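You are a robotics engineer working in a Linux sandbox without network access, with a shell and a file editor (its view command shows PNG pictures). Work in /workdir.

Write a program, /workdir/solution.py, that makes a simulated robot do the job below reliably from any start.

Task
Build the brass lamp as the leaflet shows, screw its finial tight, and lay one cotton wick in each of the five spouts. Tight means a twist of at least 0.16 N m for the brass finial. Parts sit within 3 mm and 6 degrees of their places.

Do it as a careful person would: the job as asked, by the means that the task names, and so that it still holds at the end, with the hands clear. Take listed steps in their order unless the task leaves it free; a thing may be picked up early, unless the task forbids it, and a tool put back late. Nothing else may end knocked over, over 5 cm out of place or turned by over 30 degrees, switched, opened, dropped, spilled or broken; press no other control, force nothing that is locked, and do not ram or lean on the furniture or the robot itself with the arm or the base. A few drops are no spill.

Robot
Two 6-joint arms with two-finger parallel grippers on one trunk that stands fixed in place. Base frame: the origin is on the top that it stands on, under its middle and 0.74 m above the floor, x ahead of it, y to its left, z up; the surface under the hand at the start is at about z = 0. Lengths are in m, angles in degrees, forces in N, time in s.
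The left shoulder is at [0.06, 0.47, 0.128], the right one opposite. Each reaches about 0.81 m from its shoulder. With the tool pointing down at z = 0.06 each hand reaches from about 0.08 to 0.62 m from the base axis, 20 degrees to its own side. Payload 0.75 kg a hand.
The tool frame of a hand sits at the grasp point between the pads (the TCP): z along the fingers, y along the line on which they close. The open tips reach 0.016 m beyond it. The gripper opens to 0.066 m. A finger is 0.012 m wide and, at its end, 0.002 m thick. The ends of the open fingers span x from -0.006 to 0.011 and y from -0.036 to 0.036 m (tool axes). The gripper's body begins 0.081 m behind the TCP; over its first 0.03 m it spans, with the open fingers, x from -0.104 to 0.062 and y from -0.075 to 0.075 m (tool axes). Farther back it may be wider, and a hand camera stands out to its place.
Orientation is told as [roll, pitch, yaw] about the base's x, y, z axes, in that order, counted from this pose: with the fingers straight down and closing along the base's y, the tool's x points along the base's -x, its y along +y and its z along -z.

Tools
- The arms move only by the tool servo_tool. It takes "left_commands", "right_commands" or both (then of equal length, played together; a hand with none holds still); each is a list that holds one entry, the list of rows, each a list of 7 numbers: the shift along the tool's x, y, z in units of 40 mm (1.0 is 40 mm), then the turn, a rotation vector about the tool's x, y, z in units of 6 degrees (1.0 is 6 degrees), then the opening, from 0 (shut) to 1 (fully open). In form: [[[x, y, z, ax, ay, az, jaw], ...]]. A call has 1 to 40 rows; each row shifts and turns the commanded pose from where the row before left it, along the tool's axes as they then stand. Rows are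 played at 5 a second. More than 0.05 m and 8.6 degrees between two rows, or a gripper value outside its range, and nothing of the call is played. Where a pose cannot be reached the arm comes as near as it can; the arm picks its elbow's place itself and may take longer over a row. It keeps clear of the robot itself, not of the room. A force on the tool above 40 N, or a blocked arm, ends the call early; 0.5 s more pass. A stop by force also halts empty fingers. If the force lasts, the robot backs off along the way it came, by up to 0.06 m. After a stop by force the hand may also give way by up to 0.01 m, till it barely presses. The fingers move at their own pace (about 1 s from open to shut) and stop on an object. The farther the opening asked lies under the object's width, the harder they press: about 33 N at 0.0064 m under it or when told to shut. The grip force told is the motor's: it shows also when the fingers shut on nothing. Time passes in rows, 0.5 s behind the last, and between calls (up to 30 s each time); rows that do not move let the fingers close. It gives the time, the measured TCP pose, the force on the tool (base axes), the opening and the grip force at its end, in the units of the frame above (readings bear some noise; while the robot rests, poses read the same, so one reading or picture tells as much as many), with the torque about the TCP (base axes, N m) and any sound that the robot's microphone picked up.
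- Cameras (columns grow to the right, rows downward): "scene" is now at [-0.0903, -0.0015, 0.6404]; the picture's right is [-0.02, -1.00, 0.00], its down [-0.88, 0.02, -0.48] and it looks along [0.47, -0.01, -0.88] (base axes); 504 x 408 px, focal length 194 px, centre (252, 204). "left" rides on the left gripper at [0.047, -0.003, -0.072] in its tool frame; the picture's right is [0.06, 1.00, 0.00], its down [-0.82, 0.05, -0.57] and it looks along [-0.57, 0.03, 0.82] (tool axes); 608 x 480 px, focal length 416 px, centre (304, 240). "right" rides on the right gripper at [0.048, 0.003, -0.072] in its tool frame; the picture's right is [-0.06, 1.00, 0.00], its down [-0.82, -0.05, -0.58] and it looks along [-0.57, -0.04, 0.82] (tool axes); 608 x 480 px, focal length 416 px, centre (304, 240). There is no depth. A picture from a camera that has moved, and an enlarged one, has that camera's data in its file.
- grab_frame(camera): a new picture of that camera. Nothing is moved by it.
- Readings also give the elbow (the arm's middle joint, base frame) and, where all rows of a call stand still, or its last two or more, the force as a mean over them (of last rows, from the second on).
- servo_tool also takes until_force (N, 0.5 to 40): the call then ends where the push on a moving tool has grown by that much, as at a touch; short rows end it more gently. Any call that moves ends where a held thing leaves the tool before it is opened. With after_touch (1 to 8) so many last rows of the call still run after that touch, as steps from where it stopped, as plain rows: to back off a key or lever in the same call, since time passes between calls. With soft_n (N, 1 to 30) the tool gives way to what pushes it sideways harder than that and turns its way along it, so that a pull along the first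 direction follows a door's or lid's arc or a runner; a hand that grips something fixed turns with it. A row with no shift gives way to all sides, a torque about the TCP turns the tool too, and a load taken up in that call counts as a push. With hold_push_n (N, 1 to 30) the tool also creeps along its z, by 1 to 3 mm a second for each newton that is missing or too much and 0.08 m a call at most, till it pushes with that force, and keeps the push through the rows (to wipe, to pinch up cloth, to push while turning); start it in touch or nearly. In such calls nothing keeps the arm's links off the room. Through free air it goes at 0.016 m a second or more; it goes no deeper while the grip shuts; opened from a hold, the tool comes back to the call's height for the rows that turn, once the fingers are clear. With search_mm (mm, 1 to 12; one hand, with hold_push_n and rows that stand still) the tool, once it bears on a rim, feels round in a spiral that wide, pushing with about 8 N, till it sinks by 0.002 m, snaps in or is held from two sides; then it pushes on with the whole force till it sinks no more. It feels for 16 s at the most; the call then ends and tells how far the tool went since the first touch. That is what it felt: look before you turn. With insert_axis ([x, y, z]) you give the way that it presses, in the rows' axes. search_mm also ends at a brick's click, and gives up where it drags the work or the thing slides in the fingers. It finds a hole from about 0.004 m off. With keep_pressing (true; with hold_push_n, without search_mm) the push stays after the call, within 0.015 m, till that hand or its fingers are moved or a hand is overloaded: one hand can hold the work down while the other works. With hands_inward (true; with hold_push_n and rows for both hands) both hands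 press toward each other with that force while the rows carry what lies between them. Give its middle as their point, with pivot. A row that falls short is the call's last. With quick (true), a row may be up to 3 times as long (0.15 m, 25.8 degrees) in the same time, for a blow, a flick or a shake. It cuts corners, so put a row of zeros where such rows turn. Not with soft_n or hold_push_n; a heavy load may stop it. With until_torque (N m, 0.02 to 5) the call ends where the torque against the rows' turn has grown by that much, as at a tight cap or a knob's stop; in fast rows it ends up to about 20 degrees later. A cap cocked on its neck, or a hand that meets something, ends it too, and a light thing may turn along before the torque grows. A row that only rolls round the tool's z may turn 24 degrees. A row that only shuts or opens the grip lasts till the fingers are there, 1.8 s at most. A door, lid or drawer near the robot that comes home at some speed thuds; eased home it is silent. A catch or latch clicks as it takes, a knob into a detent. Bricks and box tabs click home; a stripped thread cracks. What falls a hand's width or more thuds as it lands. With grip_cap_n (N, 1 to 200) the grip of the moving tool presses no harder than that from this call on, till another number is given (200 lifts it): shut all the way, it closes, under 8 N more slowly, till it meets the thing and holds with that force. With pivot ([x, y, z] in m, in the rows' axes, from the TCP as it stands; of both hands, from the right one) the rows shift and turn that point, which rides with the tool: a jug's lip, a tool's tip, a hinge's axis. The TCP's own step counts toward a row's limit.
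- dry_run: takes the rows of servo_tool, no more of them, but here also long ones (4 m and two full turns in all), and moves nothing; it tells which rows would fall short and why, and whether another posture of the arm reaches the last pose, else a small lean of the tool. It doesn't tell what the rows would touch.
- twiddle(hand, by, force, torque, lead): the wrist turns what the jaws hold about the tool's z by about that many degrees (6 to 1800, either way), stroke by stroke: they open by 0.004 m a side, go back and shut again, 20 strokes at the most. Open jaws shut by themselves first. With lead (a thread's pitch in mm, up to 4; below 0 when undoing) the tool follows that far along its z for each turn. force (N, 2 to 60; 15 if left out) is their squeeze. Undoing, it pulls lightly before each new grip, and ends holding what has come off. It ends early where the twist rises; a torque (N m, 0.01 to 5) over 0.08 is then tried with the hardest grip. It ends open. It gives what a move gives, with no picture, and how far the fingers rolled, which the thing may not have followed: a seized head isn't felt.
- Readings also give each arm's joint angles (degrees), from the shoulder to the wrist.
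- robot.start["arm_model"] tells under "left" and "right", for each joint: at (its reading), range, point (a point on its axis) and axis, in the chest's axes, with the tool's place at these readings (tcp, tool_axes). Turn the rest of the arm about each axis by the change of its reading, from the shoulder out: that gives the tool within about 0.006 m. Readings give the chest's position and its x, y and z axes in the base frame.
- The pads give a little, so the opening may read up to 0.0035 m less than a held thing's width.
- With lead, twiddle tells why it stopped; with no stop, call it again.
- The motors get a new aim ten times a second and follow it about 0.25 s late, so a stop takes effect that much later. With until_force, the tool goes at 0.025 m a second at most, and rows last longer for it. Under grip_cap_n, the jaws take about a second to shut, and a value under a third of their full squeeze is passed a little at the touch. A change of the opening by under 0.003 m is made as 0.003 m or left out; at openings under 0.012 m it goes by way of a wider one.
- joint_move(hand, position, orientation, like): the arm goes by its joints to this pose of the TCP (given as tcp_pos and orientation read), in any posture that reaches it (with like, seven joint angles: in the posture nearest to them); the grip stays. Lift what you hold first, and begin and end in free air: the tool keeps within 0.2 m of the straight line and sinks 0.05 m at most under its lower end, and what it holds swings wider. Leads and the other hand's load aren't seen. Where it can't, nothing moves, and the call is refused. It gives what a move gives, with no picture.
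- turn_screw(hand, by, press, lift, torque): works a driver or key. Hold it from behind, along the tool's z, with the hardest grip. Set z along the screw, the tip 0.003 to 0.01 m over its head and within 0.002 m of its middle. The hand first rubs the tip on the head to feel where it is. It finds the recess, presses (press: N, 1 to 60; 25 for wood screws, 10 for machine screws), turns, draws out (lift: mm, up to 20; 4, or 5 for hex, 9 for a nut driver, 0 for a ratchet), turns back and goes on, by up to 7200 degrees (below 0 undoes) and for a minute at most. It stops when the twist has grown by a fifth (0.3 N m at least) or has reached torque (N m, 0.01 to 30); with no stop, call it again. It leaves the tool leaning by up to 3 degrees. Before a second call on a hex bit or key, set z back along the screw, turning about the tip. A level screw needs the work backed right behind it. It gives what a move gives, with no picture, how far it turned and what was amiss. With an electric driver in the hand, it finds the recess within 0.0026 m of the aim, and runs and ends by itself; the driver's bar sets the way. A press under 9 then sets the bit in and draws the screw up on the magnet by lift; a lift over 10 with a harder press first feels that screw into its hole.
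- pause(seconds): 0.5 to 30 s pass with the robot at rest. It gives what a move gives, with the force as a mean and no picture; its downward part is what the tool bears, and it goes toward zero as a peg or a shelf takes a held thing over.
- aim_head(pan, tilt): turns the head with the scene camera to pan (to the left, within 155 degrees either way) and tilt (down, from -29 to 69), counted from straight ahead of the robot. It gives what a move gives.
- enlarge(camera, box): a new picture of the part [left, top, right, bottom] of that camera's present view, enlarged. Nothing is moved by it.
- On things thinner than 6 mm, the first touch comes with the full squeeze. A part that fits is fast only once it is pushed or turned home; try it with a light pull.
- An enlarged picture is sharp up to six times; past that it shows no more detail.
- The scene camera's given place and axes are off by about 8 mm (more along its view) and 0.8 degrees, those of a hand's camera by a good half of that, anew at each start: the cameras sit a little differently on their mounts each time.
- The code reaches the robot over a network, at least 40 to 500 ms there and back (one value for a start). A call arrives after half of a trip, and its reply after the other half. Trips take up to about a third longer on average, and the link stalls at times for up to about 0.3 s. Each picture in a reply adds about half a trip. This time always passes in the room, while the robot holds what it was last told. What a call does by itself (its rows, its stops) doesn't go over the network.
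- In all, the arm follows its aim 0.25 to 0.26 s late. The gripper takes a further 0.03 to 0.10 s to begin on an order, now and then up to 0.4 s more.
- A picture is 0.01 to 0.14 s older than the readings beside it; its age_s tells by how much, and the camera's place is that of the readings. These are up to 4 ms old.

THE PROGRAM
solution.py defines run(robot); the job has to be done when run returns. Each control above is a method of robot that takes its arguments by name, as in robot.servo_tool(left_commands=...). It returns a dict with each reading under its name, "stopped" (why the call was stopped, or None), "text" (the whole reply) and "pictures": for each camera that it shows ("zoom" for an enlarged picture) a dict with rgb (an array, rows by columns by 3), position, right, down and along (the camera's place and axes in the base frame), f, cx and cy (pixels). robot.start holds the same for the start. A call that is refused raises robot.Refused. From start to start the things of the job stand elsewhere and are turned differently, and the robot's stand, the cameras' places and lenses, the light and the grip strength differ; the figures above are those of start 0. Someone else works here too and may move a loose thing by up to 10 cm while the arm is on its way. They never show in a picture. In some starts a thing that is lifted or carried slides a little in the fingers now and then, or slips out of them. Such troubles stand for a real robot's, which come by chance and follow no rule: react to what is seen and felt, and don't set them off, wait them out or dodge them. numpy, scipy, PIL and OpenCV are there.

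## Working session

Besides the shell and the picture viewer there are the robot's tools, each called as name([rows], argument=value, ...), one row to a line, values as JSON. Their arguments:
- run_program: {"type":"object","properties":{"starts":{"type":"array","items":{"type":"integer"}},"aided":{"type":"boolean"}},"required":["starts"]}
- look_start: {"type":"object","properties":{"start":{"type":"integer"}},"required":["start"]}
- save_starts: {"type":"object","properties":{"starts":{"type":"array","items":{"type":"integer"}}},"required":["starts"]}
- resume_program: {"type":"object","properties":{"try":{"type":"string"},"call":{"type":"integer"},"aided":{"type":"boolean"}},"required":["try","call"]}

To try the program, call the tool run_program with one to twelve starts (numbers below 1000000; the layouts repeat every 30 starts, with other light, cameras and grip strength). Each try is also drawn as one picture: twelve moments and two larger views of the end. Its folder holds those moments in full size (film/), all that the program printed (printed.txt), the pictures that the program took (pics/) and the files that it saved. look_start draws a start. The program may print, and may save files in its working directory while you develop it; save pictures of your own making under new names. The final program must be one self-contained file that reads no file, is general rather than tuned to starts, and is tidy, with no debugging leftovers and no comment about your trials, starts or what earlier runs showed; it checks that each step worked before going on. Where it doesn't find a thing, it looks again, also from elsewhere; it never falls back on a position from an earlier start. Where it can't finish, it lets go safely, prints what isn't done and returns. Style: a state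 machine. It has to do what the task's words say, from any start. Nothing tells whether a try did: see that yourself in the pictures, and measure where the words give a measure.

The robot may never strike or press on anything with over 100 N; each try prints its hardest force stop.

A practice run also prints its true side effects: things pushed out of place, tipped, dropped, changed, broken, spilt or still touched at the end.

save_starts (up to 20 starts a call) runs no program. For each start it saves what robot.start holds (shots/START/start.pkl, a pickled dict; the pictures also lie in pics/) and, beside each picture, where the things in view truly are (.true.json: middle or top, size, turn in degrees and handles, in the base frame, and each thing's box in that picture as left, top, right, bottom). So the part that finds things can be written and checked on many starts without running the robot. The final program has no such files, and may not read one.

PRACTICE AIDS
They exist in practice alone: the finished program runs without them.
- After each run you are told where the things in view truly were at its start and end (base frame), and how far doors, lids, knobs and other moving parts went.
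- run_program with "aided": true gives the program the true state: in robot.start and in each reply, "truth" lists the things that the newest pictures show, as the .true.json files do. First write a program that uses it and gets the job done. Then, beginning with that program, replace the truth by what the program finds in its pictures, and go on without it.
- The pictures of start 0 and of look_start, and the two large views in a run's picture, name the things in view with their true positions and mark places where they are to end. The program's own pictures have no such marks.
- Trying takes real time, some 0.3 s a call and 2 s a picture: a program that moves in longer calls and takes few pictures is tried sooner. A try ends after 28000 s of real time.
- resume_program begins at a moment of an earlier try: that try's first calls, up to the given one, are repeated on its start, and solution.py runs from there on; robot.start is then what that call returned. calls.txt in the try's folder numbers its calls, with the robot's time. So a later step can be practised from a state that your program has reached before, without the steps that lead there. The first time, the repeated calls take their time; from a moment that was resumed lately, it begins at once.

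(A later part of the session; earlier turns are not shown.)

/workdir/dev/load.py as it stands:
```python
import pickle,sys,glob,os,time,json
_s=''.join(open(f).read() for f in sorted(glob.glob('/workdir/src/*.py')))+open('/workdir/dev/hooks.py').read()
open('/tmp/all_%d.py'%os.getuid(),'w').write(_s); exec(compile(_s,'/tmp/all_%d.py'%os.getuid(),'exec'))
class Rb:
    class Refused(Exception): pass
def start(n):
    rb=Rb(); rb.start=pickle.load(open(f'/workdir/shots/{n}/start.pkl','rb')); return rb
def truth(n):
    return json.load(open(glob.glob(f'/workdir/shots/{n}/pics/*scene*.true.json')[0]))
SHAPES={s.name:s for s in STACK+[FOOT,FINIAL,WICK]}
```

```bash
cd /workdir; cat src/a_base.py src/b_picture.py
```

```text
"""Builds the brass lamp: stem pieces, oil dish, sleeve, finial and five wicks.

The work board defines the frame in which everything is planned. Each arm calibrates
itself against the board's edges and its own fingers, parts are located by fitting their
outlines to pictures, and a state machine (class Job) runs and checks the leaflet's steps.
Lengths are in metres and angles in radians unless a name says otherwise.
"""
import math
from dataclasses import dataclass

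import cv2
import numpy as np
from scipy import ndimage
from scipy.optimize import least_squares
from scipy.sparse.csgraph import dijkstra

MM = 0.001
DEG = math.pi / 180
X, Y, UP = np.eye(3)


class Setback(Exception):
    """A step did not work out; the state machine looks again and retries."""


class Stopped(Setback):
    """The robot has ended a move early."""


# ---------------------------------------------------------------------------- geometry

def norm(v):
    return np.linalg.norm(v, axis=-1)


def unit(v):
    v = np.asarray(v, float)
    return v / np.maximum(norm(v), 1e-12)[..., None]


def flat(v):
    return np.asarray(v, float) * [1, 1, 0]


def wrap(angle):
    return (angle + math.pi) % (2 * math.pi) - math.pi


def heading(angle):
    return np.stack([np.cos(angle), np.sin(angle), np.zeros_like(angle, float)], -1)


def angle_between(a, b):
    return np.arccos(np.clip(np.sum(unit(a) * unit(b), -1), -1, 1))


def rotation(vector):
    """Rotation matrices for rotation vectors."""
    vector = np.asarray(vector, float)
    angle = norm(vector)[..., None, None]
    k = np.cross(np.eye(3), unit(vector)[..., None, :])
    return np.eye(3) + np.sin(angle) * k + (1 - np.cos(angle)) * k @ k


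def turn(axis, angle):
    return rotation(np.multiply.outer(angle, axis))


def rotation_vector(R):
    """Inverse of rotation(), for angles short of a half turn."""
    skew = np.stack([R[..., 2, 1] - R[..., 1, 2], R[..., 0, 2] - R[..., 2, 0],
                     R[..., 1, 0] - R[..., 0, 1]], -1) / 2
    cosine = (np.trace(R, axis1=-2, axis2=-1) - 1) / 2
    return unit(skew) * np.arctan2(norm(skew), cosine)[..., None]


def swing(a, b):
    """The shortest rotation that takes direction a to direction b."""
    axis = np.cross(a, b)
    if norm(axis) < 1e-9:
        axis = np.cross(a, X if abs(a[0]) < 0.9 else Y)
    return rotation(unit(axis) * angle_between(a, b))


@dataclass
class Pose:
    """A position and an orientation, or stacks of them."""
    p: np.ndarray
    R: np.ndarray

    def __matmul__(self, other):
        return Pose(self.p + (self.R @ other.p[..., None])[..., 0], self.R @ other.R)

    def __getitem__(self, index):
        return Pose(self.p[index], self.R[index])

    @property
    def axis(self):
        return self.R[..., 2]

    def inverse(self):
        back = np.swapaxes(self.R, -1, -2)
        return Pose(-(back @ self.p[..., None])[..., 0], back)

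    def apply(self, points):
        return points @ np.swapaxes(self.R, -1, -2) + self.p[..., None, :]

    def at(self, point):
        return self.p + self.R @ np.asarray(point, float)

    def shifted(self, shift):
        return Pose(self.p + shift, self.R)

    def nudged(self, twist):
        """Shifted by twist[:3] and turned about its own origin by twist[3:]."""
        return Pose(self.p + twist[..., :3], rotation(twist[..., 3:]) @ self.R)

    def minus(self, other):
        """The twist that nudges other onto this pose."""
        spin = rotation_vector(self.R @ np.swapaxes(other.R, -1, -2))
        return np.concatenate([self.p - other.p, spin], -1)

    def flattened(self):
        """As a plain list of poses, whatever the shape of the stack."""
        shape = np.broadcast_shapes(self.p.shape[:-1], self.R.shape[:-2])
        return Pose(np.broadcast_to(self.p, shape + (3,)).reshape(-1, 3),
                    np.broadcast_to(self.R, shape + (3, 3)).reshape(-1, 3, 3))

    @staticmethod
    def stack(poses):
        return Pose(np.array([pose.p for pose in poses]), np.array([pose.R for pose in poses]))

    @staticmethod
    def upright(point, yaw=0.0):
        return Pose(point + np.zeros(np.shape(yaw) + (3,)), turn(UP, yaw))

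    @staticmethod
    def along(point, axis):
        return Pose(np.asarray(point, float),
                    turn(UP, math.atan2(axis[1], axis[0])) @ turn(Y, angle_between(axis, UP)))


ORIGIN = Pose(np.zeros(3), np.eye(3))
FINGERS_DOWN = np.diag([-1.0, 1.0, -1.0])


def tool_axes(yaw, tilt=0.0):
    """Fingers down, then swung by tilt to point toward the heading yaw."""
    return turn(UP, yaw) @ turn(Y, -np.asarray(tilt)) @ FINGERS_DOWN


# ---------------------------------------------------------------------------- pictures

def ramp(value, low, high):
    return np.clip((value - low) / (high - low), 0, 1)


def redness(rgb):
    return np.log((rgb[..., 0] + 6) / (rgb[..., 1] + 6))


def yellowness(rgb):
    return np.log((rgb[..., 1] + 6) / (rgb[..., 2] + 6))


def is_brass(rgb):
    return ramp(yellowness(rgb), 0.3, 0.5)


def is_board(rgb):
    return ramp(redness(rgb), 0.26, 0.38) * ramp(yellowness(rgb), 0.45, 0.33)


def is_pale(rgb):
    return (ramp(rgb[..., 1], 45, 70) * ramp(redness(rgb), 0.3, 0.2)
            * ramp(yellowness(rgb), 0.5, 0.38))


def board_edge(inner, outer):
    return is_board(inner) * is_pale(outer)


def finger_edge(inner, outer):
    inner, outer = inner.max(-1), outer.max(-1)
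    return ramp(inner, 75, 55) * ramp(outer - inner, 15, 35)


def brass_edge(inner, outer):
    return (0.1 + 0.9 * is_brass(inner)) * (1 - 0.85 * is_brass(outer))


def cotton_edge(inner, outer):
    return (0.1 + 0.9 * is_pale(inner)) * (1 - 0.85 * is_pale(outer))


def hole_edge(inner, outer):
    return ramp(outer[..., 1] / (inner[..., 1] + 4), 1.2, 1.8) * ramp(yellowness(outer), 0.1, 0.3)


class Picture:
    """An image with its lens data and the camera's pose (axes: right, down, along)."""

    def __init__(self, data):
        self.rgb = cv2.GaussianBlur(np.asarray(data["rgb"], np.float32), (0, 0), 0.7)
        self.size = np.array(self.rgb.shape[1::-1])
        self.f = data["f"]
        self.centre = np.array([data["cx"], data["cy"]]) - 0.5
        u, _, v = np.linalg.svd(np.column_stack([data["right"], data["down"], data["along"]]))
        self.told = Pose(np.array(data["position"], float), u @ v)
        self.pose = self.told

    def local(self, points):
        return (points - self.pose.p) @ self.pose.R

    def project(self, points):
        c = self.local(points)
        return self.centre + self.f * c[..., :2] / np.maximum(c[..., 2:], 1e-3)

    def ray(self, pixels):
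        xy = (np.asarray(pixels, float) - self.centre) / self.f
        return unit(np.concatenate([xy, np.ones_like(xy[..., :1])], -1)) @ self.pose.R.T

    def on_level(self, pixels, z):
        """Where the rays through these pixels meet the height z."""
        ray = self.ray(pixels)
        return self.pose.p + ray * (z - self.pose.p[2]) / np.minimum(ray[..., 2:], -1e-3)

    def shows(self, points, margin=3):
        pixels = self.project(points)
        return np.all((pixels > margin) & (pixels < self.size - 1 - margin), -1)

    def scale(self, point):
        """Pixels per metre at that point."""
        return self.f / max(self.local(point)[2], 0.01)

    def sample(self, pixels):
        grid = np.asarray(pixels, np.float32)
        grid = grid.reshape(len(grid), -1, 2)
        colours = cv2.remap(self.rgb, grid[..., 0], grid[..., 1], cv2.INTER_LINEAR,
                            borderMode=cv2.BORDER_REPLICATE)
        return colours.reshape(np.shape(pixels)[:-1] + (3,))

    def across(self, points, normals):
        """Image directions across an outline, and pixels gained that way per metre moved."""
        c = self.local(points)
        direction = unit((normals @ self.pose.R)[:, :2])
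        lean = -np.sum(direction * c[:, :2], -1, keepdims=True) / c[:, 2:]
        return direction, self.f / c[:, 2:] * np.hstack([direction, lean]) @ self.pose.R.T

    def edges(self, points, normals, judge, reach):
        """Offsets (pixels, outward) of the best colour step near each outline point."""
        steps = np.arange(-math.ceil(reach) - 3, math.ceil(reach) + 3.1, 0.5)
        direction, _ = self.across(points, normals)
        pixels = self.project(points)[:, None] + direction[:, None] * steps[:, None]
        strip = self.sample(pixels)
        logs = np.log(strip + 12)
        score = (np.minimum(norm(logs[:, 8:-4] - logs[:, 4:-8]), 1.5)
                 * judge(strip[:, 1:-11], strip[:, 11:-1])
                 * np.all((pixels[:, 6:-6] > 3) & (pixels[:, 6:-6] < self.size - 4), -1))
        best = np.argmax(score * (1 - 0.4 * (steps[6:-6] / (reach + 1)) ** 2), 1)
        rows = np.arange(len(points))[:, None]
        window = best[:, None] + np.arange(1, 12)
        colours = strip[rows, window]
        slope = np.sum(np.diff(colours, axis=1) * unit(colours[:, 8] - colours[:, 2])[:, None], -1)
        slope = np.maximum(slope - 0.35 * slope.max(1, keepdims=True), 1e-6)
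        offset = np.sum(slope * (steps[window[:, :-1]] + 0.25), 1) / slope.sum(1)
        return offset, ramp(score[rows[:, 0], best], 0.06, 0.25)


def sight_normals(eye, points, tangents, outward):
    """Outward normals of the planes through the eye and each piece of an edge."""
    normals = unit(np.cross(points - eye, tangents))
    return normals * np.sign(np.sum(normals * outward, -1, keepdims=True) + 1e-12)


@dataclass
class Fit:
    """A fitted pose, with the information that the pictures gave and how well they agree."""
    pose: Pose
    information: np.ndarray
    pull: np.ndarray
    support: float
    count: int


def fit_outline(outline, pictures, pose, prior, reaches, anchor=None, trust=40):
    """Moves a model until its outline lies on the pictures' edges.

    outline(picture, pose) yields (points, normals, judge) groups. prior is a 6x6
    information matrix that ties the pose to anchor. reaches are the search widths, in
    pixels, of the successive rounds. A group counts as at most trust independent points.
    """
    anchor = anchor or pose
    for reach in reaches:
        slopes, offsets, weights, found = [np.zeros((0, 6))], [[]], [[]], [[]]
        for picture in pictures:
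            for points, normals, judge in outline(picture, pose):
                seen = picture.shows(points)
                if seen.any():
                    points, normals = points[seen], normals[seen]
                    offset, strength = picture.edges(points, normals, judge, reach)
                    gain = picture.across(points, normals)[1]
                    slopes.append(np.hstack([gain, np.cross(points - pose.p, gain)]))
                    offsets.append(offset)
                    weights.append(strength * min(1, trust / len(points)) / 0.7 ** 2)
                    found.append(strength)
        slopes, offsets, weights, found = map(np.concatenate, (slopes, offsets, weights, found))
        drift, step = anchor.minus(pose), np.zeros(6)
        for width in np.geomspace(reach, max(0.8, reach / 5), 5):
            agreed = weights / (1 + ((offsets - slopes @ step) / width) ** 2) ** 2
            information = slopes.T @ (agreed[:, None] * slopes)
            step = np.linalg.solve(information + prior,
                                   slopes.T @ (agreed * offsets) + prior @ drift)
        pose = pose.nudged(step)
    misses = offsets - slopes @ step
    close = found * ramp(np.abs(misses), 2.2, 1.0)
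    return Fit(pose, information, slopes.T @ (agreed * misses),
               float(close.sum() / max(len(close), 1)), len(close))


def spread(shift, tilt):
    """A prior with these standard deviations of position and orientation."""
    return np.diag(np.concatenate([np.ones(3) / shift, np.ones(3) / tilt]) ** 2)


# ---------------------------------------------------------------------------- the board

BOARD_HALF = np.array([0.14, 0.29])
BOARD_TOP, BOARD_ROUNDING = 0.012, 0.0035
RAIL_TOP, RAIL_OFFSET, RAIL_HALF = 0.02, 0.017, np.array([0.003, 0.09, 0.02])


def board_outline(picture, board):
    eye = board.inverse().at(picture.pose.p)
    for side in (X, -X, Y, -Y):
        along = np.cross(UP, side)
        depth, length = abs(side[:2] @ BOARD_HALF), abs(along[:2] @ BOARD_HALF)
        height = BOARD_ROUNDING if eye @ side > depth else BOARD_TOP - BOARD_ROUNDING
        points = (side * (depth - BOARD_ROUNDING) + UP * height
                  + np.outer(np.arange(-length + 0.01, length - 0.005, 0.006), along))
        points = points[unit(eye - points)[:, 2] > 0.36]
        normals = sight_normals(eye, points, along, side)
        yield board.apply(points + BOARD_ROUNDING * normals), normals @ board.R.T, board_edge


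def find_board(picture):
    """The board's pose from the largest red area, or None."""
    red = ndimage.binary_opening(is_board(picture.rgb) > 0.5)
    rows, columns = np.nonzero(red)
    points = picture.on_level(np.column_stack([columns, rows]), BOARD_TOP)
    red[rows, columns] = norm(points - [0.3, 0, 0]) < 0.55
    labels, count = ndimage.label(red)
    if count == 0:
        return None
    rows, columns = np.nonzero(labels == np.argmax(np.bincount(labels.ravel())[1:]) + 1)
    points = picture.on_level(np.column_stack([columns, rows]), BOARD_TOP)[:, :2]
    middle, sides, angle = cv2.minAreaRect(points.astype(np.float32))
    if np.abs(np.sort(sides) - 2 * BOARD_HALF).max() > 0.06:
        return None
    angle = angle * DEG + (math.pi / 2 if sides[0] > sides[1] else 0)
    return Pose.upright([*middle, 0], wrap(2 * angle) / 2)


def sight_board(picture, board, doubt, reaches):
    """Fits the board in a picture; doubt is that of the camera's place and direction."""
    about_camera = Pose(picture.pose.p, np.eye(3))
    offset = about_camera.inverse() @ board
    return fit_outline(lambda picture, pose: board_outline(picture, pose @ offset), [picture],
                       about_camera, spread(*doubt), reaches, trust=12)


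def corrected_camera(picture, fit):
    """The camera pose at which the fitted model would be where it truly is."""
    return Pose(picture.pose.p, np.eye(3)) @ fit.pose.inverse() @ picture.pose
```

```bash
cd /workdir; cat src/f_find.py; cat dev/hooks.py dev/build.py dev/ex8.py
```

```text
# ---------------------------------------------------------------------------- finding things

def fit_part(shape, picture, pose, prior, search, screen=None):
    """Fits a part within a search distance; screen holds balls that may hide some of it."""
    def outline(picture, pose):
        for points, normals, judge in shape.outline(picture, pose):
            seen = slice(None) if screen is None else ~hidden_by(screen, picture.pose.p, points)
            yield points[seen], normals[seen], judge

    scale = picture.scale(pose.p)
    widest, finest = max(search * scale, 4), max(0.5 * MM * scale, 3)
    reaches = np.geomspace(widest, finest, 2 + int(math.log2(1 + widest / finest)))
    return fit_outline(outline, [picture], pose, prior, [*reaches, finest])


def bore_shows(shape, picture, pose):
    """How plainly a dark bore shows where the pose has one (0 to 1)."""
    for points, _, judge in shape.face_edges(pose.inverse().at(picture.pose.p)):
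        if judge is hole_edge:
            rim = pose.apply(points)
            inner, outer = (picture.sample(picture.project(rim.mean(0) + size * (rim - rim.mean(0))))
                            for size in (0.5, 1.6))
            return hole_edge(inner, outer).mean()
    return 0.0


def fit_resting(shape, picture, pose, world, search):
    """The best fit of a part that lies on the board, on the table or across an edge."""
    way = unit(pose.at(shape.middle) - picture.pose.p)
    starts, edge = [(pose, 0.3 * DEG)], world.nearest_edge(shape, world.rested(shape, pose, way))
    if edge is not None:
        middle = Pose(pose.at(shape.middle), np.eye(3))
        starts += [(middle @ Pose(np.zeros(3), turn(edge, lean * DEG)) @ middle.inverse() @ pose, 6 * DEG)
                   for lean in (0, -20, 20)]
    fits = []
    for pose, lean in starts:
        prior = spread(np.array([search, search, 0.7 * MM]), np.array([lean, lean, 15 * DEG]))
        for width in (search, search / 3):
            fit = fit_part(shape, picture, world.rested(shape, pose, way), prior, width)
            pose = fit.pose
        fits.append(Part(shape, pose, fit.support + 0.15 * bore_shows(shape, picture, pose)
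                         - 0.07 * (lean > 1 * DEG)))
        if fits[0].score > 0.95:
            break
    return max(fits, key=lambda part: part.score)


def brass_blobs(picture, world, known):
    """The brass areas of the work area, less the known parts: (corner, mask, spot) of each."""
    mask = is_brass(picture.rgb) > 0.5
    for part in known:
        mask &= part.shape.paint(picture, part.pose, np.zeros(mask.shape, np.uint8)) == 0
    mask[rows, columns] = world.in_work_area(picture.on_level(np.column_stack([columns, rows]), 0.02))
    labels, _ = ndimage.label(ndimage.binary_opening(ndimage.binary_fill_holes(mask), iterations=2))
    for label, box in enumerate(ndimage.find_objects(labels), 1):
        corner, blob = np.array([box[1].start, box[0].start]), labels[box] == label
        yield corner, blob, picture.on_level(corner + np.argwhere(blob).mean(0)[::-1], 0.025)


def match_silhouettes(picture, corner, blob, spot, shapes):
    """The shapes and resting poses whose silhouettes best match a brass area."""
    scale = picture.scale(spot)
    zoom, border, area = min(1.0, 700 / scale), int(0.012 * scale), blob.sum() / scale ** 2
    padded = cv2.resize(np.pad(blob, border).astype(np.float32), None, fx=zoom, fy=zoom,
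                        interpolation=cv2.INTER_AREA)
    matches = []
    for shape in shapes:
        half = int(1.35 * math.hypot(shape.radius, shape.height / 2) * scale * zoom) + 4
        for axes in shape.resting_axes() if area > shape.radius * shape.height else ():
            pose = Pose(spot - axes @ shape.middle, axes)
            inside = shape.paint(picture, pose, np.zeros((2 * half + 1,) * 2, np.uint8), zoom,
                                 picture.project(spot) - half / zoom)
            around = cv2.dilate(inside, np.ones((5, 5), np.uint8)) - inside
            kernel = inside / inside.sum() - 0.6 * around / max(around.sum(), 1)
            response = cv2.filter2D(padded, -1, kernel, borderType=cv2.BORDER_CONSTANT)
            _, score, _, place = cv2.minMaxLoc(response)
            middle = picture.on_level((np.array(place) + 0.5) / zoom - 0.5 + corner - border, 0.025)
            matches.append(Part(shape, pose.shifted(middle - spot), score + 0.04 * (axes[2, 2] > 0.99)))
    kept = []
    for match in sorted(matches, key=lambda match: -match.score):
        if match.score > max(0.55, kept[0].score - 0.15 if kept else 0) and len(kept) < 6 and all(
                other.shape is not match.shape or angle_between(match.pose.axis, other.pose.axis) > 0.7
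                for other in kept):
            kept.append(match)
    return kept


def recognise(pictures, shapes, world, known=()):
    """Finds at most one part of each shape among the brass things in these pictures."""
    found = []
    for least in (0.8, 0.68, 0.58):
        missing = [shape for shape in shapes if all(part.shape is not shape for part in found)]
        candidates, spots = [], []
        for picture in pictures if missing else ():
            for corner, blob, spot in brass_blobs(picture, world, [*known, *found]):
                whole = corner.min() > 1 and np.all(corner + blob.shape[::-1] < picture.size - 1)
                if any(norm(spot - other) < 0.01 for other in spots) or (least > 0.7 and not whole):
                    continue
                spots += [spot] * bool(whole)
                for match in match_silhouettes(picture, corner, blob, spot, missing):
                    part = fit_resting(match.shape, picture, match.pose, world, 4 * MM)
                    part.score = 0.6 * part.score + 0.4 * match.score
                    candidates.append((part, picture))
        for part, picture in sorted(candidates, key=lambda entry: -entry[0].score):
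            taken, own = np.zeros((2, *picture.rgb.shape[:2]), np.uint8)
            for other in found:
                other.shape.paint(picture, other.pose, taken)
            part.shape.paint(picture, part.pose, own)
            if (part.score > least and (own & taken).sum() < 0.4 * own.sum()
                    and all(other.shape is not part.shape for other in found)):
                found.append(part)
    return found


def is_cotton(rgb):
    return (rgb[..., 1] > 70) & (redness(rgb) < 0.2) & (yellowness(rgb) < 0.3)


def find_wicks(picture, world):
    """The wicks that lie on the board."""
    mask = is_cotton(picture.rgb) & ~ndimage.binary_dilation(
        ndimage.binary_opening(is_brass(picture.rgb) > 0.5, iterations=2), iterations=2)
    local = world.on_board(picture.on_level(np.column_stack([columns, rows]), BOARD_TOP))
    mask[rows, columns] = np.all(np.abs(local[:, :2]) < BOARD_HALF - 2 * MM, 1)
    labels, _ = ndimage.label(ndimage.binary_closing(mask, iterations=2))
    for label, box in enumerate(ndimage.find_objects(labels), 1):
        rows, columns = np.nonzero(labels[box] == label)
        if len(rows) < 40:
            continue
        pixels = np.column_stack([columns + box[1].start, rows + box[0].start])
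        on_rails = (world.rails is None
                    or world.rails_distance(picture.on_level(pixels.mean(0), RAIL_TOP)) < RAIL_OFFSET)
        height = (RAIL_TOP if on_rails else BOARD_TOP) + WICK.radius
        points = picture.on_level(pixels, height)
        centre = points.mean(0)
        along = np.linalg.eigh(np.cov(points.T))[1][:, 2]
        ends = np.percentile((points - centre) @ along, [0.5, 99.5])
        width = np.std((points - centre) @ np.cross(UP, along))
        if (abs(np.ptp(ends) - WICK.height) < 0.009 and 1.1 * MM < width < 3 * MM
                and norm(flat(centre - world.foot.pose.p)) > FOOT.radius):
            yield Part(WICK, Pose.along(centre + (ends.mean() - WICK.height / 2) * along, along))


def rod_offset(picture, foot, heights, search, screen):
    """How far aside the rod stands in a picture: direction, distance and edge strength."""
    aside = unit(np.cross(foot + heights[0] * UP - picture.pose.p, UP))
    step = 0.1 * MM
    offsets = np.arange(-round(search / step) - 40, round(search / step) + 41) * step
    points = foot + np.arange(*heights, 0.25 * MM)[:, None, None] * UP + offsets[:, None] * aside
    points = points[picture.shows(points).all(1)
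                    & ~hidden_by(screen, picture.pose.p, points[:, len(offsets) // 2])]
    if len(points) < 16:
        return aside, 0.0, 0.0
    strip = ndimage.uniform_filter1d(np.log(picture.sample(picture.project(points)) + 12), 8, axis=0)
    edges = np.sqrt(np.minimum(norm(strip[:, 4:] - strip[:, :-4]), 0.3)).mean(0) ** 2
    half = round((THREAD_RADIUS if heights[0] > ROD_TOP - 1.5 * THREAD_LENGTH else ROD_RADIUS) / step)
    pairs = ndimage.gaussian_filter1d(np.sqrt(edges[2 * half:] * edges[:-2 * half]), 1.5)
    best = np.argmax(pairs)
    return aside, offsets[best + half + 2], pairs[best]




import pickle, time, traceback, types, zlib, base64
KEPT, CLOCK, SNAPS = [], [None], []
np.set_printoptions(precision=2, suppress=True, linewidth=220)
def log(*args):
    print("[%3d %5.0f]" % (CLOCK[0].calls, CLOCK[0].time) if CLOCK[0] else "", *[("%.2f" % a if isinstance(a, (float, np.floating)) else a) for a in args])
def _plain(v):
    if isinstance(v, Pose): return ("Pose", v.p, v.R)
    if isinstance(v, Picture): return ("Picture", v.call, v.pose.p, v.pose.R)
    return v
def keep(**entry):
    KEPT.append({k: _plain(v) for k, v in entry.items()} | {"call": CLOCK[0].calls if CLOCK[0] else 0})
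def freeze(v, memo):
    if isinstance(v, Shape): return ("@shape", v.name)
    if isinstance(v, types.MethodType): return ("@method", v.__name__)
    if type(v).__name__ in ("Recorder", "Rb"): return ("@robot",)
    if globals().get(type(v).__name__) is type(v) and hasattr(v, "__dict__"):
        if id(v) in memo: return ("@ref", id(v))
        memo[id(v)] = v
        return ("@obj", id(v), type(v).__name__, {k: freeze(x, memo) for k, x in v.__dict__.items() if k != "rgb"})
    if isinstance(v, dict): return ("@dict", [(freeze(k, memo), freeze(x, memo)) for k, x in v.items() if not (isinstance(k, str) and k in ("pictures", "truth"))])
    if isinstance(v, (list, tuple, set)): return ("@" + type(v).__name__, [freeze(x, memo) for x in v])
    return v
def thaw(v, robot, memo):
    if not isinstance(v, tuple): return v
    if v[0] == "@shape": return next(s for s in [FOOT, WICK, *SEATS] if s.name == v[1])
    if v[0] == "@method": return getattr(next(iter(memo.values())), v[1], None)
    if v[0] == "@robot": return robot
    if v[0] == "@ref": return memo[v[1]]
    if v[0] == "@obj":
        memo[v[1]] = o = object.__new__(globals()[v[2]])
        for k, x in v[3].items(): o.__dict__[k] = thaw(x, robot, memo)
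        return o
    if v[0] == "@dict": return {thaw(k, robot, memo): thaw(x, robot, memo) for k, x in v[1]}
    return dict(list=list, tuple=tuple, set=set)[v[0][1:]](thaw(x, robot, memo) for x in v[1])
def snap(job, label):
    log("STATE", label)
    if CLOCK[0]: SNAPS.append((CLOCK[0].calls, label, zlib.compress(pickle.dumps(freeze(job, {})))))
_init = Picture.__init__
def _picture(self, data):
    _init(self, data); self.call = CLOCK[0].calls if CLOCK[0] else 0
Picture.__init__ = _picture
def true_of(reply, name):
    return [(t["centre"], t["yaw"], t["tilt"], t["foot_top_z"][1]) for t in reply.get("truth") or [] if name in t["name"]]
RESUME = None
class Recorder:
    def __init__(self, robot):
        self.robot, self.start, self.Refused, self.calls, self.time, self.record = robot, robot.start, robot.Refused, 0, 0, []
        if RESUME: self.calls = RESUME[0]; self.record = [("replayed", {}, "replayed")] * RESUME[0]
    def __getattr__(self, name):
        def call(**args):
            self.calls += 1
            try: reply = getattr(self.robot, name)(**args)
            except self.Refused as e:
                self.record.append((name, args, "refused: " + str(e))); raise
            self.time = reply.get("time", self.time)
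            slim = dict(reply); slim["pictures"] = {c: {k: v for k, v in p.items() if k != "rgb"} for c, p in reply.get("pictures", {}).items()}
            self.record.append((name, args, slim))
            if "heard" in reply.get("text", "") or reply.get("stopped"): log("   TEXT", name, [l for l in reply["text"].split("\n") if "heard" in l or "stopped" in l])
            return reply
        return call
def run(robot):
    CLOCK[0] = rec = Recorder(robot)
    try:
        JOB[0] = thaw(pickle.loads(zlib.decompress(base64.b64decode(RESUME[2]))), rec, {}) if RESUME else Job(rec)
        main(JOB[0])
    except Exception:
        print(traceback.format_exc())
    finally:
        snap(JOB[0], "end")
        pickle.dump(dict(start=None if RESUME else robot.start, record=rec.record, kept=KEPT, snaps=SNAPS), open("rec.pkl", "wb"))
JOB = [None]
def main(job):
    job.run(getattr(job, RESUME[1])) if RESUME else job.run(job.orient)
"""build.py [final] [extra.py ...] [RUN@CALL[@state]]"""
import glob,sys,pickle,base64
s=''.join(open(f).read() for f in sorted(glob.glob('/workdir/src/*.py')))
if 'final' in sys.argv:
    s=''.join(l for l in s.splitlines(True) if not l.rstrip().endswith('# dev'))
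else:
    s+=open('/workdir/dev/hooks.py').read()
    for extra in sys.argv[1:]:
        if '@' in extra:
            tag,call,*state=extra.split('@'); d=glob.glob(f'/workdir/runs/{tag}*')[0]
            snaps=pickle.load(open(d+'/rec.pkl','rb'))['snaps']
            c,label,data=[x for x in snaps if x[0]==int(call)][-1]
            label=state[0] if state else label
            s+=f'\nRESUME = {(c,label,base64.b64encode(data).decode())!r}\n'; print('resume',d,c,label)
        else: s+='\n'+open(extra).read()
compile(s,'solution.py','exec'); open('/workdir/solution.py','w').write(s); print(len(s.splitlines()),'lines')
def main(job):
    x = round(job.robot.start["left_tcp_pos"][1], 3)
    mode = "bare" if x in (0.121, 0.137, 0.136, 0.21) else "wicks" if x in (0.343, 0.17, 0.215) else "full"
    log("MODE", mode)
    choose = Job.choose
    def chosen(self):
        w = self.world
        if mode == "bare":
            placed = w.placed
            w.placed = lambda shape: True if shape in STACK else placed(shape)
            try: return choose(self)
            finally: del w.placed
        if mode == "wicks" and w.placed(SLEEVE) and w.empty_seats():
            if not getattr(self, "dish_found", 0): self.find_dish(); self.dish_found = 1
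            placed, self.tight = w.placed, True
            w.placed = lambda shape: True if shape is FINIAL else placed(shape)
            try: return choose(self)
            finally: del w.placed; self.tight = False
        return choose(self)
    chosen.__name__ = "choose"
    Job.choose = chosen
    try: job.run(job.orient)
    finally: Job.choose = choose
```

```bash
cd /workdir; cat dev/mock.py dev/rec.py dev/tr.py dev/mockall.sh; ls runs; ls runs/* | tail -20
```

```text
"""Offline stand-in for the robot: exact kinematics, crude pictures, simple gripping. mock.py [fault=..] N ..."""
exec(open('/workdir/dev/t14.py').read().split("if __name__")[0])
BOX=lambda lo,hi: np.array([[x,y,z] for x in(lo[0],hi[0]) for y in(lo[1],hi[1]) for z in(lo[2],hi[2])])
class Mock:
    class Refused(Exception): pass
    def __init__(s,n,faults=()):
        s.start=start(n).start; s.W=true_world(n); s.time=0; s.faults=faults; s.rng=np.random.default_rng(n); s.tight=False
        s.arms={h:Arm(s,h) for h in('left','right')}; s.lens={c:Picture(d) for c,d in s.start['pictures'].items()}
        for a in s.arms.values(): a.cmd=a.linkage.forward(a.command); a.w=0.066; a.part=None; a.rel=None
        s.depth=None; s.picks=0; s.sounds=[]
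        for sh in SEATS:
            if not any(p.shape is sh for p in s.W.loose):
                spots,_=free_spots(s.W,Part(sh,ORIGIN),None); s.W.loose.append(Part(sh,Pose.upright(spots[-1]))); print('  (mock put',sh.name,')')
    def parts(s): return s.W.loose+s.W.built+[a.part for a in s.arms.values() if a.part]
    def reply(s,stopped=None):
        r=dict(stopped=stopped,text='',time=s.time,pictures={})
        for h,a in s.arms.items():
            T=a.linkage.forward(a.q); R=T.R@FINGERS_DOWN
            r[h+'_tcp_pos']=T.p.round(4).tolist(); r[h+'_orientation']=np.degrees([math.atan2(R[2,1],R[2,2]),-math.asin(R[2,0]),math.atan2(R[1,0],R[0,0])]).round(1).tolist()
            r[h+'_width']=a.w; r[h+'_grip_force']=25. if a.part else 0.; r[h+'_contact_force']=[0,0,0]; r[h+'_moment']=[0,0,0]
        return r
    def go(s,a):
        c=a.linkage.inverse(a.cmd); assert np.isfinite(c).all(),'out of reach'
        lo,hi=a.band(c); a.q=np.clip(a.q,c+lo,c+hi); W=s.W
        if not a.part: return
        T=a.linkage.forward(a.q); p=a.part; new=T@a.rel; sh=p.shape; off=norm(flat(new.p-W.rod(0))); floor=None; stop=None
        if sh is FINIAL and (s.depth is not None or off<1.5*MM and new.p[2]<ROD_TOP):
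            d=rotation_vector(new.R@p.pose.R.T)[2]; s.depth=(s.depth or 0)-d/2/math.pi*PITCH
            if s.depth>ROD_TOP-SEATS[FINIAL]: s.depth=ROD_TOP-SEATS[FINIAL]; s.tight=True; stop='the torque rose'
            floor=ROD_TOP-max(s.depth,0)
            if s.depth<=0.1*MM and new.p[2]>ROD_TOP or s.depth<0: s.depth=None; floor=max(ROD_TOP,new.p[2])
            a.q=a.linkage.inverse(T.shifted((floor-new.p[2])*UP))
        elif sh is not WICK and 1.2*MM<off<sh.profile[0,0] and p.pose.p[2]>ROD_TOP-1*MM>new.p[2]-1*MM:
            a.q=a.linkage.inverse(T.shifted((ROD_TOP-new.p[2])*UP))
        p.pose=a.linkage.forward(a.q)@a.rel
        return stop
    def release(s,a):
        p,W=a.part,s.W; a.part=None; off=norm(flat(p.pose.p-W.rod(0))); up=lambda z:Pose(W.rod(z),swing(p.pose.axis,UP*np.sign(p.pose.axis[2]))@p.pose.R)
        if p.shape is FINIAL and s.depth is not None: p.pose=up(ROD_TOP-s.depth); W.built.append(p)
        elif p.shape is WICK and W.placed(DISH) and norm(flat(p.middle-W.rod(0)))<0.07:
            W.built.append(p); seats=W.placed(DISH).pose@WICK_SEATS; k=np.argmin(norm(seats.at(WICK.middle)-p.middle)); print('  (mock wick miss',(p.middle-seats[k].at(WICK.middle))/MM,')')
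        elif p.shape is not WICK and abs(p.pose.axis[2])>0.9 and norm(flat(p.middle-W.rod(0)))<3*MM and p.middle[2]-p.shape.height/2<ROD_TOP:
            p.pose=Pose(W.rod(SEATS[p.shape]),p.pose.R if p.pose.axis[2]>0 else p.pose.R@turn(X,math.pi)); p.pose=up(SEATS[p.shape]); W.built.append(p)
        else:
            if norm(flat(p.middle-W.rod(0)))<0.09: p.pose=p.pose.shifted(flat(free_spots(W,p,None)[0][0]-p.middle))
            tilt=angle_between(p.pose.axis,UP); rests=np.concatenate([p.shape.rests,math.pi-p.shape.rests]) if p.shape.reversible else p.shape.rests
            t=rests[np.argmin(abs(rests-tilt))]; ax=math.cos(t)*UP+math.sin(t)*unit(flat(p.pose.axis)+1e-9); R=swing(p.pose.axis,ax)@p.pose.R
            p.pose=W.rested(p.shape,Pose(p.middle-R@p.shape.middle,R)); W.loose.append(p)
    def jaw(s,a,w):
        if a.part:
            if w>a.w: s.release(a); a.w=w
            return
        T=a.linkage.forward(a.q)
        if w<a.w:
            ys=np.arange(-a.w/2,a.w/2,0.25*MM)
            for p in s.W.loose+[b for b in s.W.built if b.shape in(FINIAL,WICK)]:
                ins=np.array([p.shape.distance(p.pose.inverse().apply(T.apply(np.array([3.1*MM,0,z*MM])+np.outer(ys,Y))))<=0 for z in(15,13,11,9,7)]).any(0)
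                if ins.sum()>3 and np.ptp(ys[ins])>w:
                    a.w=np.ptp(ys[ins])-0.3*MM; a.part=p; (s.W.loose if p in s.W.loose else s.W.built).remove(p)
                    p.pose=p.pose.shifted(-(ys[ins].max()+ys[ins].min())/2*flat(T.R[:,1])); a.rel=T.inverse()@p.pose; s.picks+=1; s.rows=0; return
        a.w=w
    def servo_tool(s,left_commands=None,right_commands=None,quick=False,**o):
        a=s.arms['left' if left_commands else 'right']; rows=np.array((left_commands or right_commands)[0]); s.time+=0.7
        assert 1<=len(rows)<=40 and np.isfinite(rows).all()
        for r in rows:
            assert norm(r[:3])*0.04<0.05*(3 if quick else 1) and norm(r[3:6])*6<8.6*(3 if quick else 1) and 0<=r[6]<=1
            a.cmd=a.cmd@Pose(r[:3]*0.04,rotation(r[3:6]*6*DEG)); stop=s.go(a); s.jaw(a,r[6]*0.066); s.time+=0.2
            if a.part:
                s.rows+=1
                if ('drop%d'%s.picks) in s.faults and s.rows==14: s.release(a); a.w=0; print('  (mock drop)'); return s.reply('the held thing left the tool')
            T=a.linkage.forward(a.q); gap=s.W.gaps(moved_balls(T,hand_balls(a.w))).min(-1)
            if gap.min()<-2.5*MM: print('  (mock touch',a.name,gap/MM,')')
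            if stop and 'until_torque' in o: a.cmd=T; return s.reply(stop)
        return s.reply()
    def joint_move(s,hand,position,orientation,like):
        a=s.arms[hand]; r,p,y=np.radians(orientation); a.cmd=Pose(np.array(position),turn(UP,y)@turn(Y,p)@turn(X,r)@FINGERS_DOWN); s.go(a); s.time+=1.5; return s.reply()
    def pause(s,seconds): s.time+=seconds; return s.reply()
    def aim_head(s,pan,tilt): return s.reply()
    def grab_frame(s,camera): return s.enlarge(camera,None)
    def enlarge(s,camera,box):
        L=s.lens[camera]; a=s.arms.get(camera); pose=a.linkage.forward(a.q)@a.calibration.told_mount if a else L.told
        b=box or [0,0,*L.size]; k=L.size[0]/(b[2]-b[0]); size=(L.size[0],int(round((b[3]-b[1])*k))); c=(L.centre+0.5-b[:2])*k
        d=dict(rgb=np.zeros((size[1]*2,size[0]*2,3),np.uint8),position=pose.p,right=pose.R[:,0],down=pose.R[:,1],along=pose.R[:,2],f=L.f*k*2,cx=c[0]*2,cy=c[1]*2)
        pic=Picture(d); im=np.zeros_like(d['rgb']); im[:]=(215,205,175); W=s.W
        def fill(pts,col):
            if pic.local(pts)[:,2].min()>0.004: cv2.fillConvexPoly(im,cv2.convexHull(np.int32(np.clip(pic.project(pts),-2e4,2e4)*8)),col,shift=3)
        for x in np.arange(-0.14,0.139,0.04):
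            for y in np.arange(-0.29,0.289,0.058): fill(W.board.apply(BOX((max(x-1e-3,-.1392),max(y-1e-3,-.2892),0.001),(min(x+.04,.1392),min(y+.058,.2892),0.011))),(125,62,50))
        for x in(-1,1): fill(W.board.apply(W.rails+x*RAIL_OFFSET*X+BOX((-.003,-.09,.012),(.003,.09,.02))),(70,40,30))
        items=[]; T=W.foot.pose
        for p in [W.foot]+s.parts():
            for i,l in enumerate(p.shape.lumps()):
                g=1-0.12*(i%2); pts=p.pose.apply(l); items.append((pts,(235,232,220) if p.shape is WICK else (200*g,160*g,60*g)))
            if p.shape is not WICK and p is not W.foot:
                for z,r,sg in((0,p.shape.holes[0],-1),(p.shape.floor,p.shape.holes[1],1)):
                    if r and sg*(p.pose.inverse().at(pose.p)[2]-z)>0: items.append((p.pose.apply(r*heading(np.arange(16)*math.pi/8)+z*UP),(40,30,12),-0.02 if p not in W.built else 0))
        top=max([0.044]+[p.pose.p[2]+p.shape.floor for p in W.built if p.shape is not WICK])
        for z in np.arange(top,ROD_TOP-1e-4,0.002):
            if not any(p.shape is not WICK and p.shape.distance(p.pose.inverse().at(W.rod(z+0.001)))<=0 for p in s.parts()):
                r=THREAD_RADIUS if z>ROD_TOP-THREAD_LENGTH else ROD_RADIUS; ring=r*heading(np.arange(16)*math.pi/8)
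                items.append((np.vstack([ring+W.rod(z),ring+W.rod(min(z+.002,ROD_TOP))]),(130,100,35),-0.03))
        for b in s.arms.values():
            for side in(-1,1):
                f=np.vstack([FINGER,FINGER[[0,4]]*[1,0,1]+[0,.012,0]]); items.append((b.linkage.forward(b.q).apply((f+[0,b.w/2,0])*[1,side,1]),(25,25,28),-0.008))
        for it in sorted(items,key=lambda it:-norm(it[0].mean(0)-pose.p)-(it[2] if len(it)>2 else 0)): fill(it[0],it[1])
        d.update(rgb=cv2.resize(im,size,interpolation=cv2.INTER_AREA),f=L.f*k,cx=c[0],cy=c[1]); s.last=d['rgb']; s.time+=0.2
        if os.environ.get('PICS'): cv2.imwrite('/tmp/mock/%03d.png'%CLOCK[0].calls,d['rgb'][...,::-1])
        return dict(stopped=None,text='',pictures={'zoom' if box else camera:d})
if __name__=='__main__':
    os.makedirs('/tmp/mock',exist_ok=True); os.chdir('/tmp/mock')
    for extra in [a for a in sys.argv[1:] if a.endswith('.py')]: exec(open('/workdir/'+extra).read())
    for n in [int(a) for a in sys.argv[1:] if a.isdigit()]:
        m=Mock(n,sys.argv[1:]); t0=time.time(); KEPT.clear(); SNAPS.clear(); run(m)
        print('RESULT',n,'built',len(m.W.built),'tight',m.tight,'loose',[p.shape.name for p in m.W.loose],'time %.0f cpu %.0f calls %d'%(m.time,time.time()-t0,CLOCK[0].calls),flush=True)
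exec(open('/workdir/dev/load.py').read())
sys.path.insert(0,'/workdir/dev')
from mont import mont
from PIL import Image
class Run:
    def __init__(self,tag):
        self.dir=glob.glob(f'/workdir/runs/{tag}*')[0]; d=pickle.load(open(self.dir+'/rec.pkl','rb'))
        self.start,self.record,self.kept,self.state,self.snaps=d['start'],d['record'],d['kept'],d.get('state'),d.get('snaps')
        files=sorted(f for f in glob.glob(self.dir+'/pics/*.png') if not os.path.basename(f).startswith('000'))
        files.sort(key=lambda f:int(os.path.basename(f).split('_')[0]))
        calls=[i+1 for i,r in enumerate(self.record) if not isinstance(r[2],str) and r[2].get('pictures')]
        self.files=dict(zip(calls,files[len(files)-len(calls):]))
    def data(self,call):
        p=dict(list(self.record[call-1][2]['pictures'].values())[0]); p['rgb']=np.array(Image.open(self.files[call]).convert('RGB')); return p
    def picture(self,entry):
        _,call,p,R=entry; pic=Picture(self.data(call)); pic.pose=Pose(p,R); return pic
    def job(self,call=1e9):
        return thaw(pickle.loads(zlib.decompress([x for x in self.snaps if x[0]<=call][-1][2])),Rb(),{})
    def arms(self):
        rb=Rb(); rb.start=self.start; arms={h:Arm(rb,h) for h in('left','right')}
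        for h in arms:
            arms[h].calibration.told_mount=Pose(*self.state['mount'][h]); arms[h].calibration.set(self.state['cal'][h])
        return arms
    def show(self,calls,cols=3,scale=1.0,out='/workdir/pics/a.png'):
        ims=[]
        for c in calls:
            a=self.record[c-1][1]; rgb=self.data(c)['rgb']
            rgb=(255*(rgb/255)**0.75).astype(np.uint8)
            ims.append(rgb if a.get('camera')=='scene' else np.ascontiguousarray(rgb[::-1,::-1]))
        mont(ims,out,cols,scale,['%d %s'%(c,self.record[c-1][1].get('camera')) for c in calls])
P=lambda e:Pose(e[1],e[2])
def draw(p,groups,flip=True,k=1):
    im=cv2.resize((255*(p.rgb/255)**0.7).astype(np.uint8),None,fx=k,fy=k,interpolation=cv2.INTER_CUBIC)
    for pts,n,j in groups:
        for u in p.project(pts): cv2.circle(im,tuple(np.int32((u+0.5)*k*8-4).tolist()),12,(0,255,255) if j is brass_edge else (0,255,0),-1,cv2.LINE_AA,3)
    return np.ascontiguousarray(im[::-1,::-1]) if flip else im
if __name__=='__main__':
    r=Run(sys.argv[1])
    if len(sys.argv)>2: r.show([int(c) for c in sys.argv[2].split(',')],int(sys.argv[3]) if len(sys.argv)>3 else 3,float(sys.argv[4]) if len(sys.argv)>4 else 1)
    else: print(list(r.files))
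def world_of(r):
    s=r.state; W=World(Pose(*s['board'])); W.rails=s['rails']; mk=lambda t:Part(SHAPES[t[0]],Pose(t[1],t[2]))
    W.foot=mk(s['foot']); W.loose=[mk(t) for t in s['loose']]; W.built=[mk(t) for t in s['built']]; return W
"""tr.py RUN name first last : truth of a part, relative to the foot, per call"""
import pickle,sys,glob,numpy as np
d=pickle.load(open(glob.glob(f'/workdir/runs/{sys.argv[1]}')[0]+'/rec.pkl','rb')); r=d['record']
logs={}
for l in open(glob.glob(f'/workdir/runs/{sys.argv[1]}')[0]+'/printed.txt'):
    if l.startswith('['):
        try: logs.setdefault(int(l[1:].split()[0]),[]).append(l.split(']',1)[1].strip())
        except: pass
for c in range(int(sys.argv[3]),int(sys.argv[4])+1):
    n,a,x=r[c-1]
    if isinstance(x,str): print(c,n,x); continue
    T=x.get('truth') or []; f=[t for t in T if 'foot' in t['name']]; p=[t for t in T if sys.argv[2] in t['name']]
    s=' '.join('%s z%.0f t%d y%d'%((np.array(t['centre'][:2])*1000-(np.array(f[0]['centre'][:2])*1000 if f and len(sys.argv)<6 else 0)).round().astype(int),t['foot_top_z'][0]*1000,t['tilt'],t['yaw']) for t in p)
    print(c,n[:7],s,'foot',f and (f[0]['centre'][:2],f[0]['tilt']),'|',' ; '.join(logs.get(c,[]))[:110])
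#!/bin/bash
# mockall.sh N ... : runs the mock on these layouts one after another
for n in "$@"; do OMP_NUM_THREADS=1 nice -n 15 timeout 900 python /workdir/dev/mock.py $n > /tmp/mk_$n.txt 2>&1; done
002_start1
004_start0
005_start0
006_start0
007_start0
007_start11
007_start13
008_start11
009_start0
010_start0
010_start4
011_start0
012_start0
013_start4
014_start4
015_start0
015_start1
015_start11
015_start13
015_start18
015_start2
015_start4
015_start7
rec.pkl
solution.py

runs/015_start4:
calls.txt
film
film.png
pics
printed.txt
rec.pkl
solution.py

runs/015_start7:
calls.txt
film
film.png
pics
printed.txt
rec.pkl
solution.py
```

```bash
cd /workdir; for s in 0 1 2 4 7 11 13 18; do echo "== $s"; grep -E "MODE|Setback|STATE (thread|start_finial|lay_wick|end|set_down|search)" runs/015_start$s/printed.txt | awk '{printf "%s; ", $0} END {print ""}' | sed 's/STATE //g; s/  */ /g' | cut -c1-1500; done
```

```text
== 0
[ 0 0] MODE bare; [ 49 135] set_down; [ 65 171] start_finial; [176 401] end; 
== 1
[ 0 0] MODE full; [ 46 128] thread; [ 73 194] thread; [ 96 247] thread; [150 346] thread; [200 444] thread; [225 498] thread; [256 563] thread; [283 634] thread; [324 722] set_down; [338 770] start_finial; Setback: the finial isn't between the fingers; Setback: the finial isn't between the fingers; Setback: the finial isn't between the fingers; Setback: the wick isn't in the fingers as it should be; [765 1496] end; 
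== 2
[ 0 0] MODE bare; [ 49 114] set_down; [ 62 143] set_down; [ 76 166] start_finial; [324 651] end; 
== 4
[ 0 0] MODE wicks; [ 47 104] thread; [ 81 164] thread; Setback: the vase piece isn't in the fingers as it should be; [123 254] thread; [154 309] thread; Setback: the left arm was stopped: stopped in row 4 (left hand): the held thing left the tool; the commanded pose is now the measured one; [171 343] thread; [195 386] thread; Setback: the stem bead doesn't go down the rod; [251 472] thread; [290 542] thread; [333 618] thread; [360 687] thread; [385 748] lay_wick; [406 792] lay_wick; [426 839] lay_wick; [445 868] lay_wick; [465 905] lay_wick; [485 940] set_down; [501 977] start_finial; [651 1248] end; 
== 7
[ 0 0] MODE wicks; Setback: the bell piece is no longer where it was; [ 58 133] thread; [ 86 196] thread; Setback: the left arm finds no free way; [118 283] thread; [166 370] thread; [192 417] thread; [229 485] thread; [257 538] thread; [288 603] thread; Setback: the top sleeve doesn't go down the rod; [340 705] thread; Setback: the top sleeve doesn't go down the rod; [395 811] thread; [428 873] lay_wick; [447 918] lay_wick; [468 953] lay_wick; [487 986] lay_wick; [508 1024] lay_wick; [527 1056] set_down; [542 1101] start_finial; Setback: the left arm can't go straight there; [562 1150] start_finial; Setback: the finial isn't between the fingers; [1249 2125] end; 
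== 11
[ 0 0] MODE bare; [ 47 105] set_down; [ 60 131] start_finial; [283 572] end; 
== 13
[ 0 0] MODE wicks; [ 48 121] thread; [ 80 188] thread; [106 240] thread; [135 296] thread; Setback: the small collar doesn't go down the rod; [182 389] thread; Setback: the small collar doesn't go down the rod; [229 482] thread; [272 555] thread; [306 618] thread; Setback: the right arm was stopped: stopped in row 5 (right hand): the held thing left the tool; the commanded pose is now the measured one; [344 691] thread; Setback: the top sleeve is no longer where it was; [372 753] search; [383 776] thread; Setback: the left arm finds no free way; [392 807] search; [405 833] thread; Setback: the top sleeve and the rod aren't seen well enough; Setback: the left arm finds no free way; [419 876] end; 
== 18
[ 0 0] MODE full; [ 50 110] thread; [ 78 168] thread; [103 216] thread; [130 268] thread; Setback: the left arm was stopped: stopped in row 5 (left hand): the held thing left the tool; the commanded pose is now the measured one; [147 300] thread; [180 354] thread; [210 413] set_down; [226 457] thread; [258 510] thread; [282 563] thread; [315 650] set_down; [328 683] start_finial; [2335 2930] lay_wick; [2354 2968] lay_wick; Setback: the dish isn't seen well enough; [2376 3024] lay_wick; Setback: the dish isn't seen well enough; [2396 3076] lay_wick; Setback: the dish isn't seen well enough; [2417 3128] lay_wick; Setback: the dish isn't seen well enough; [2420 3139] end; 
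```

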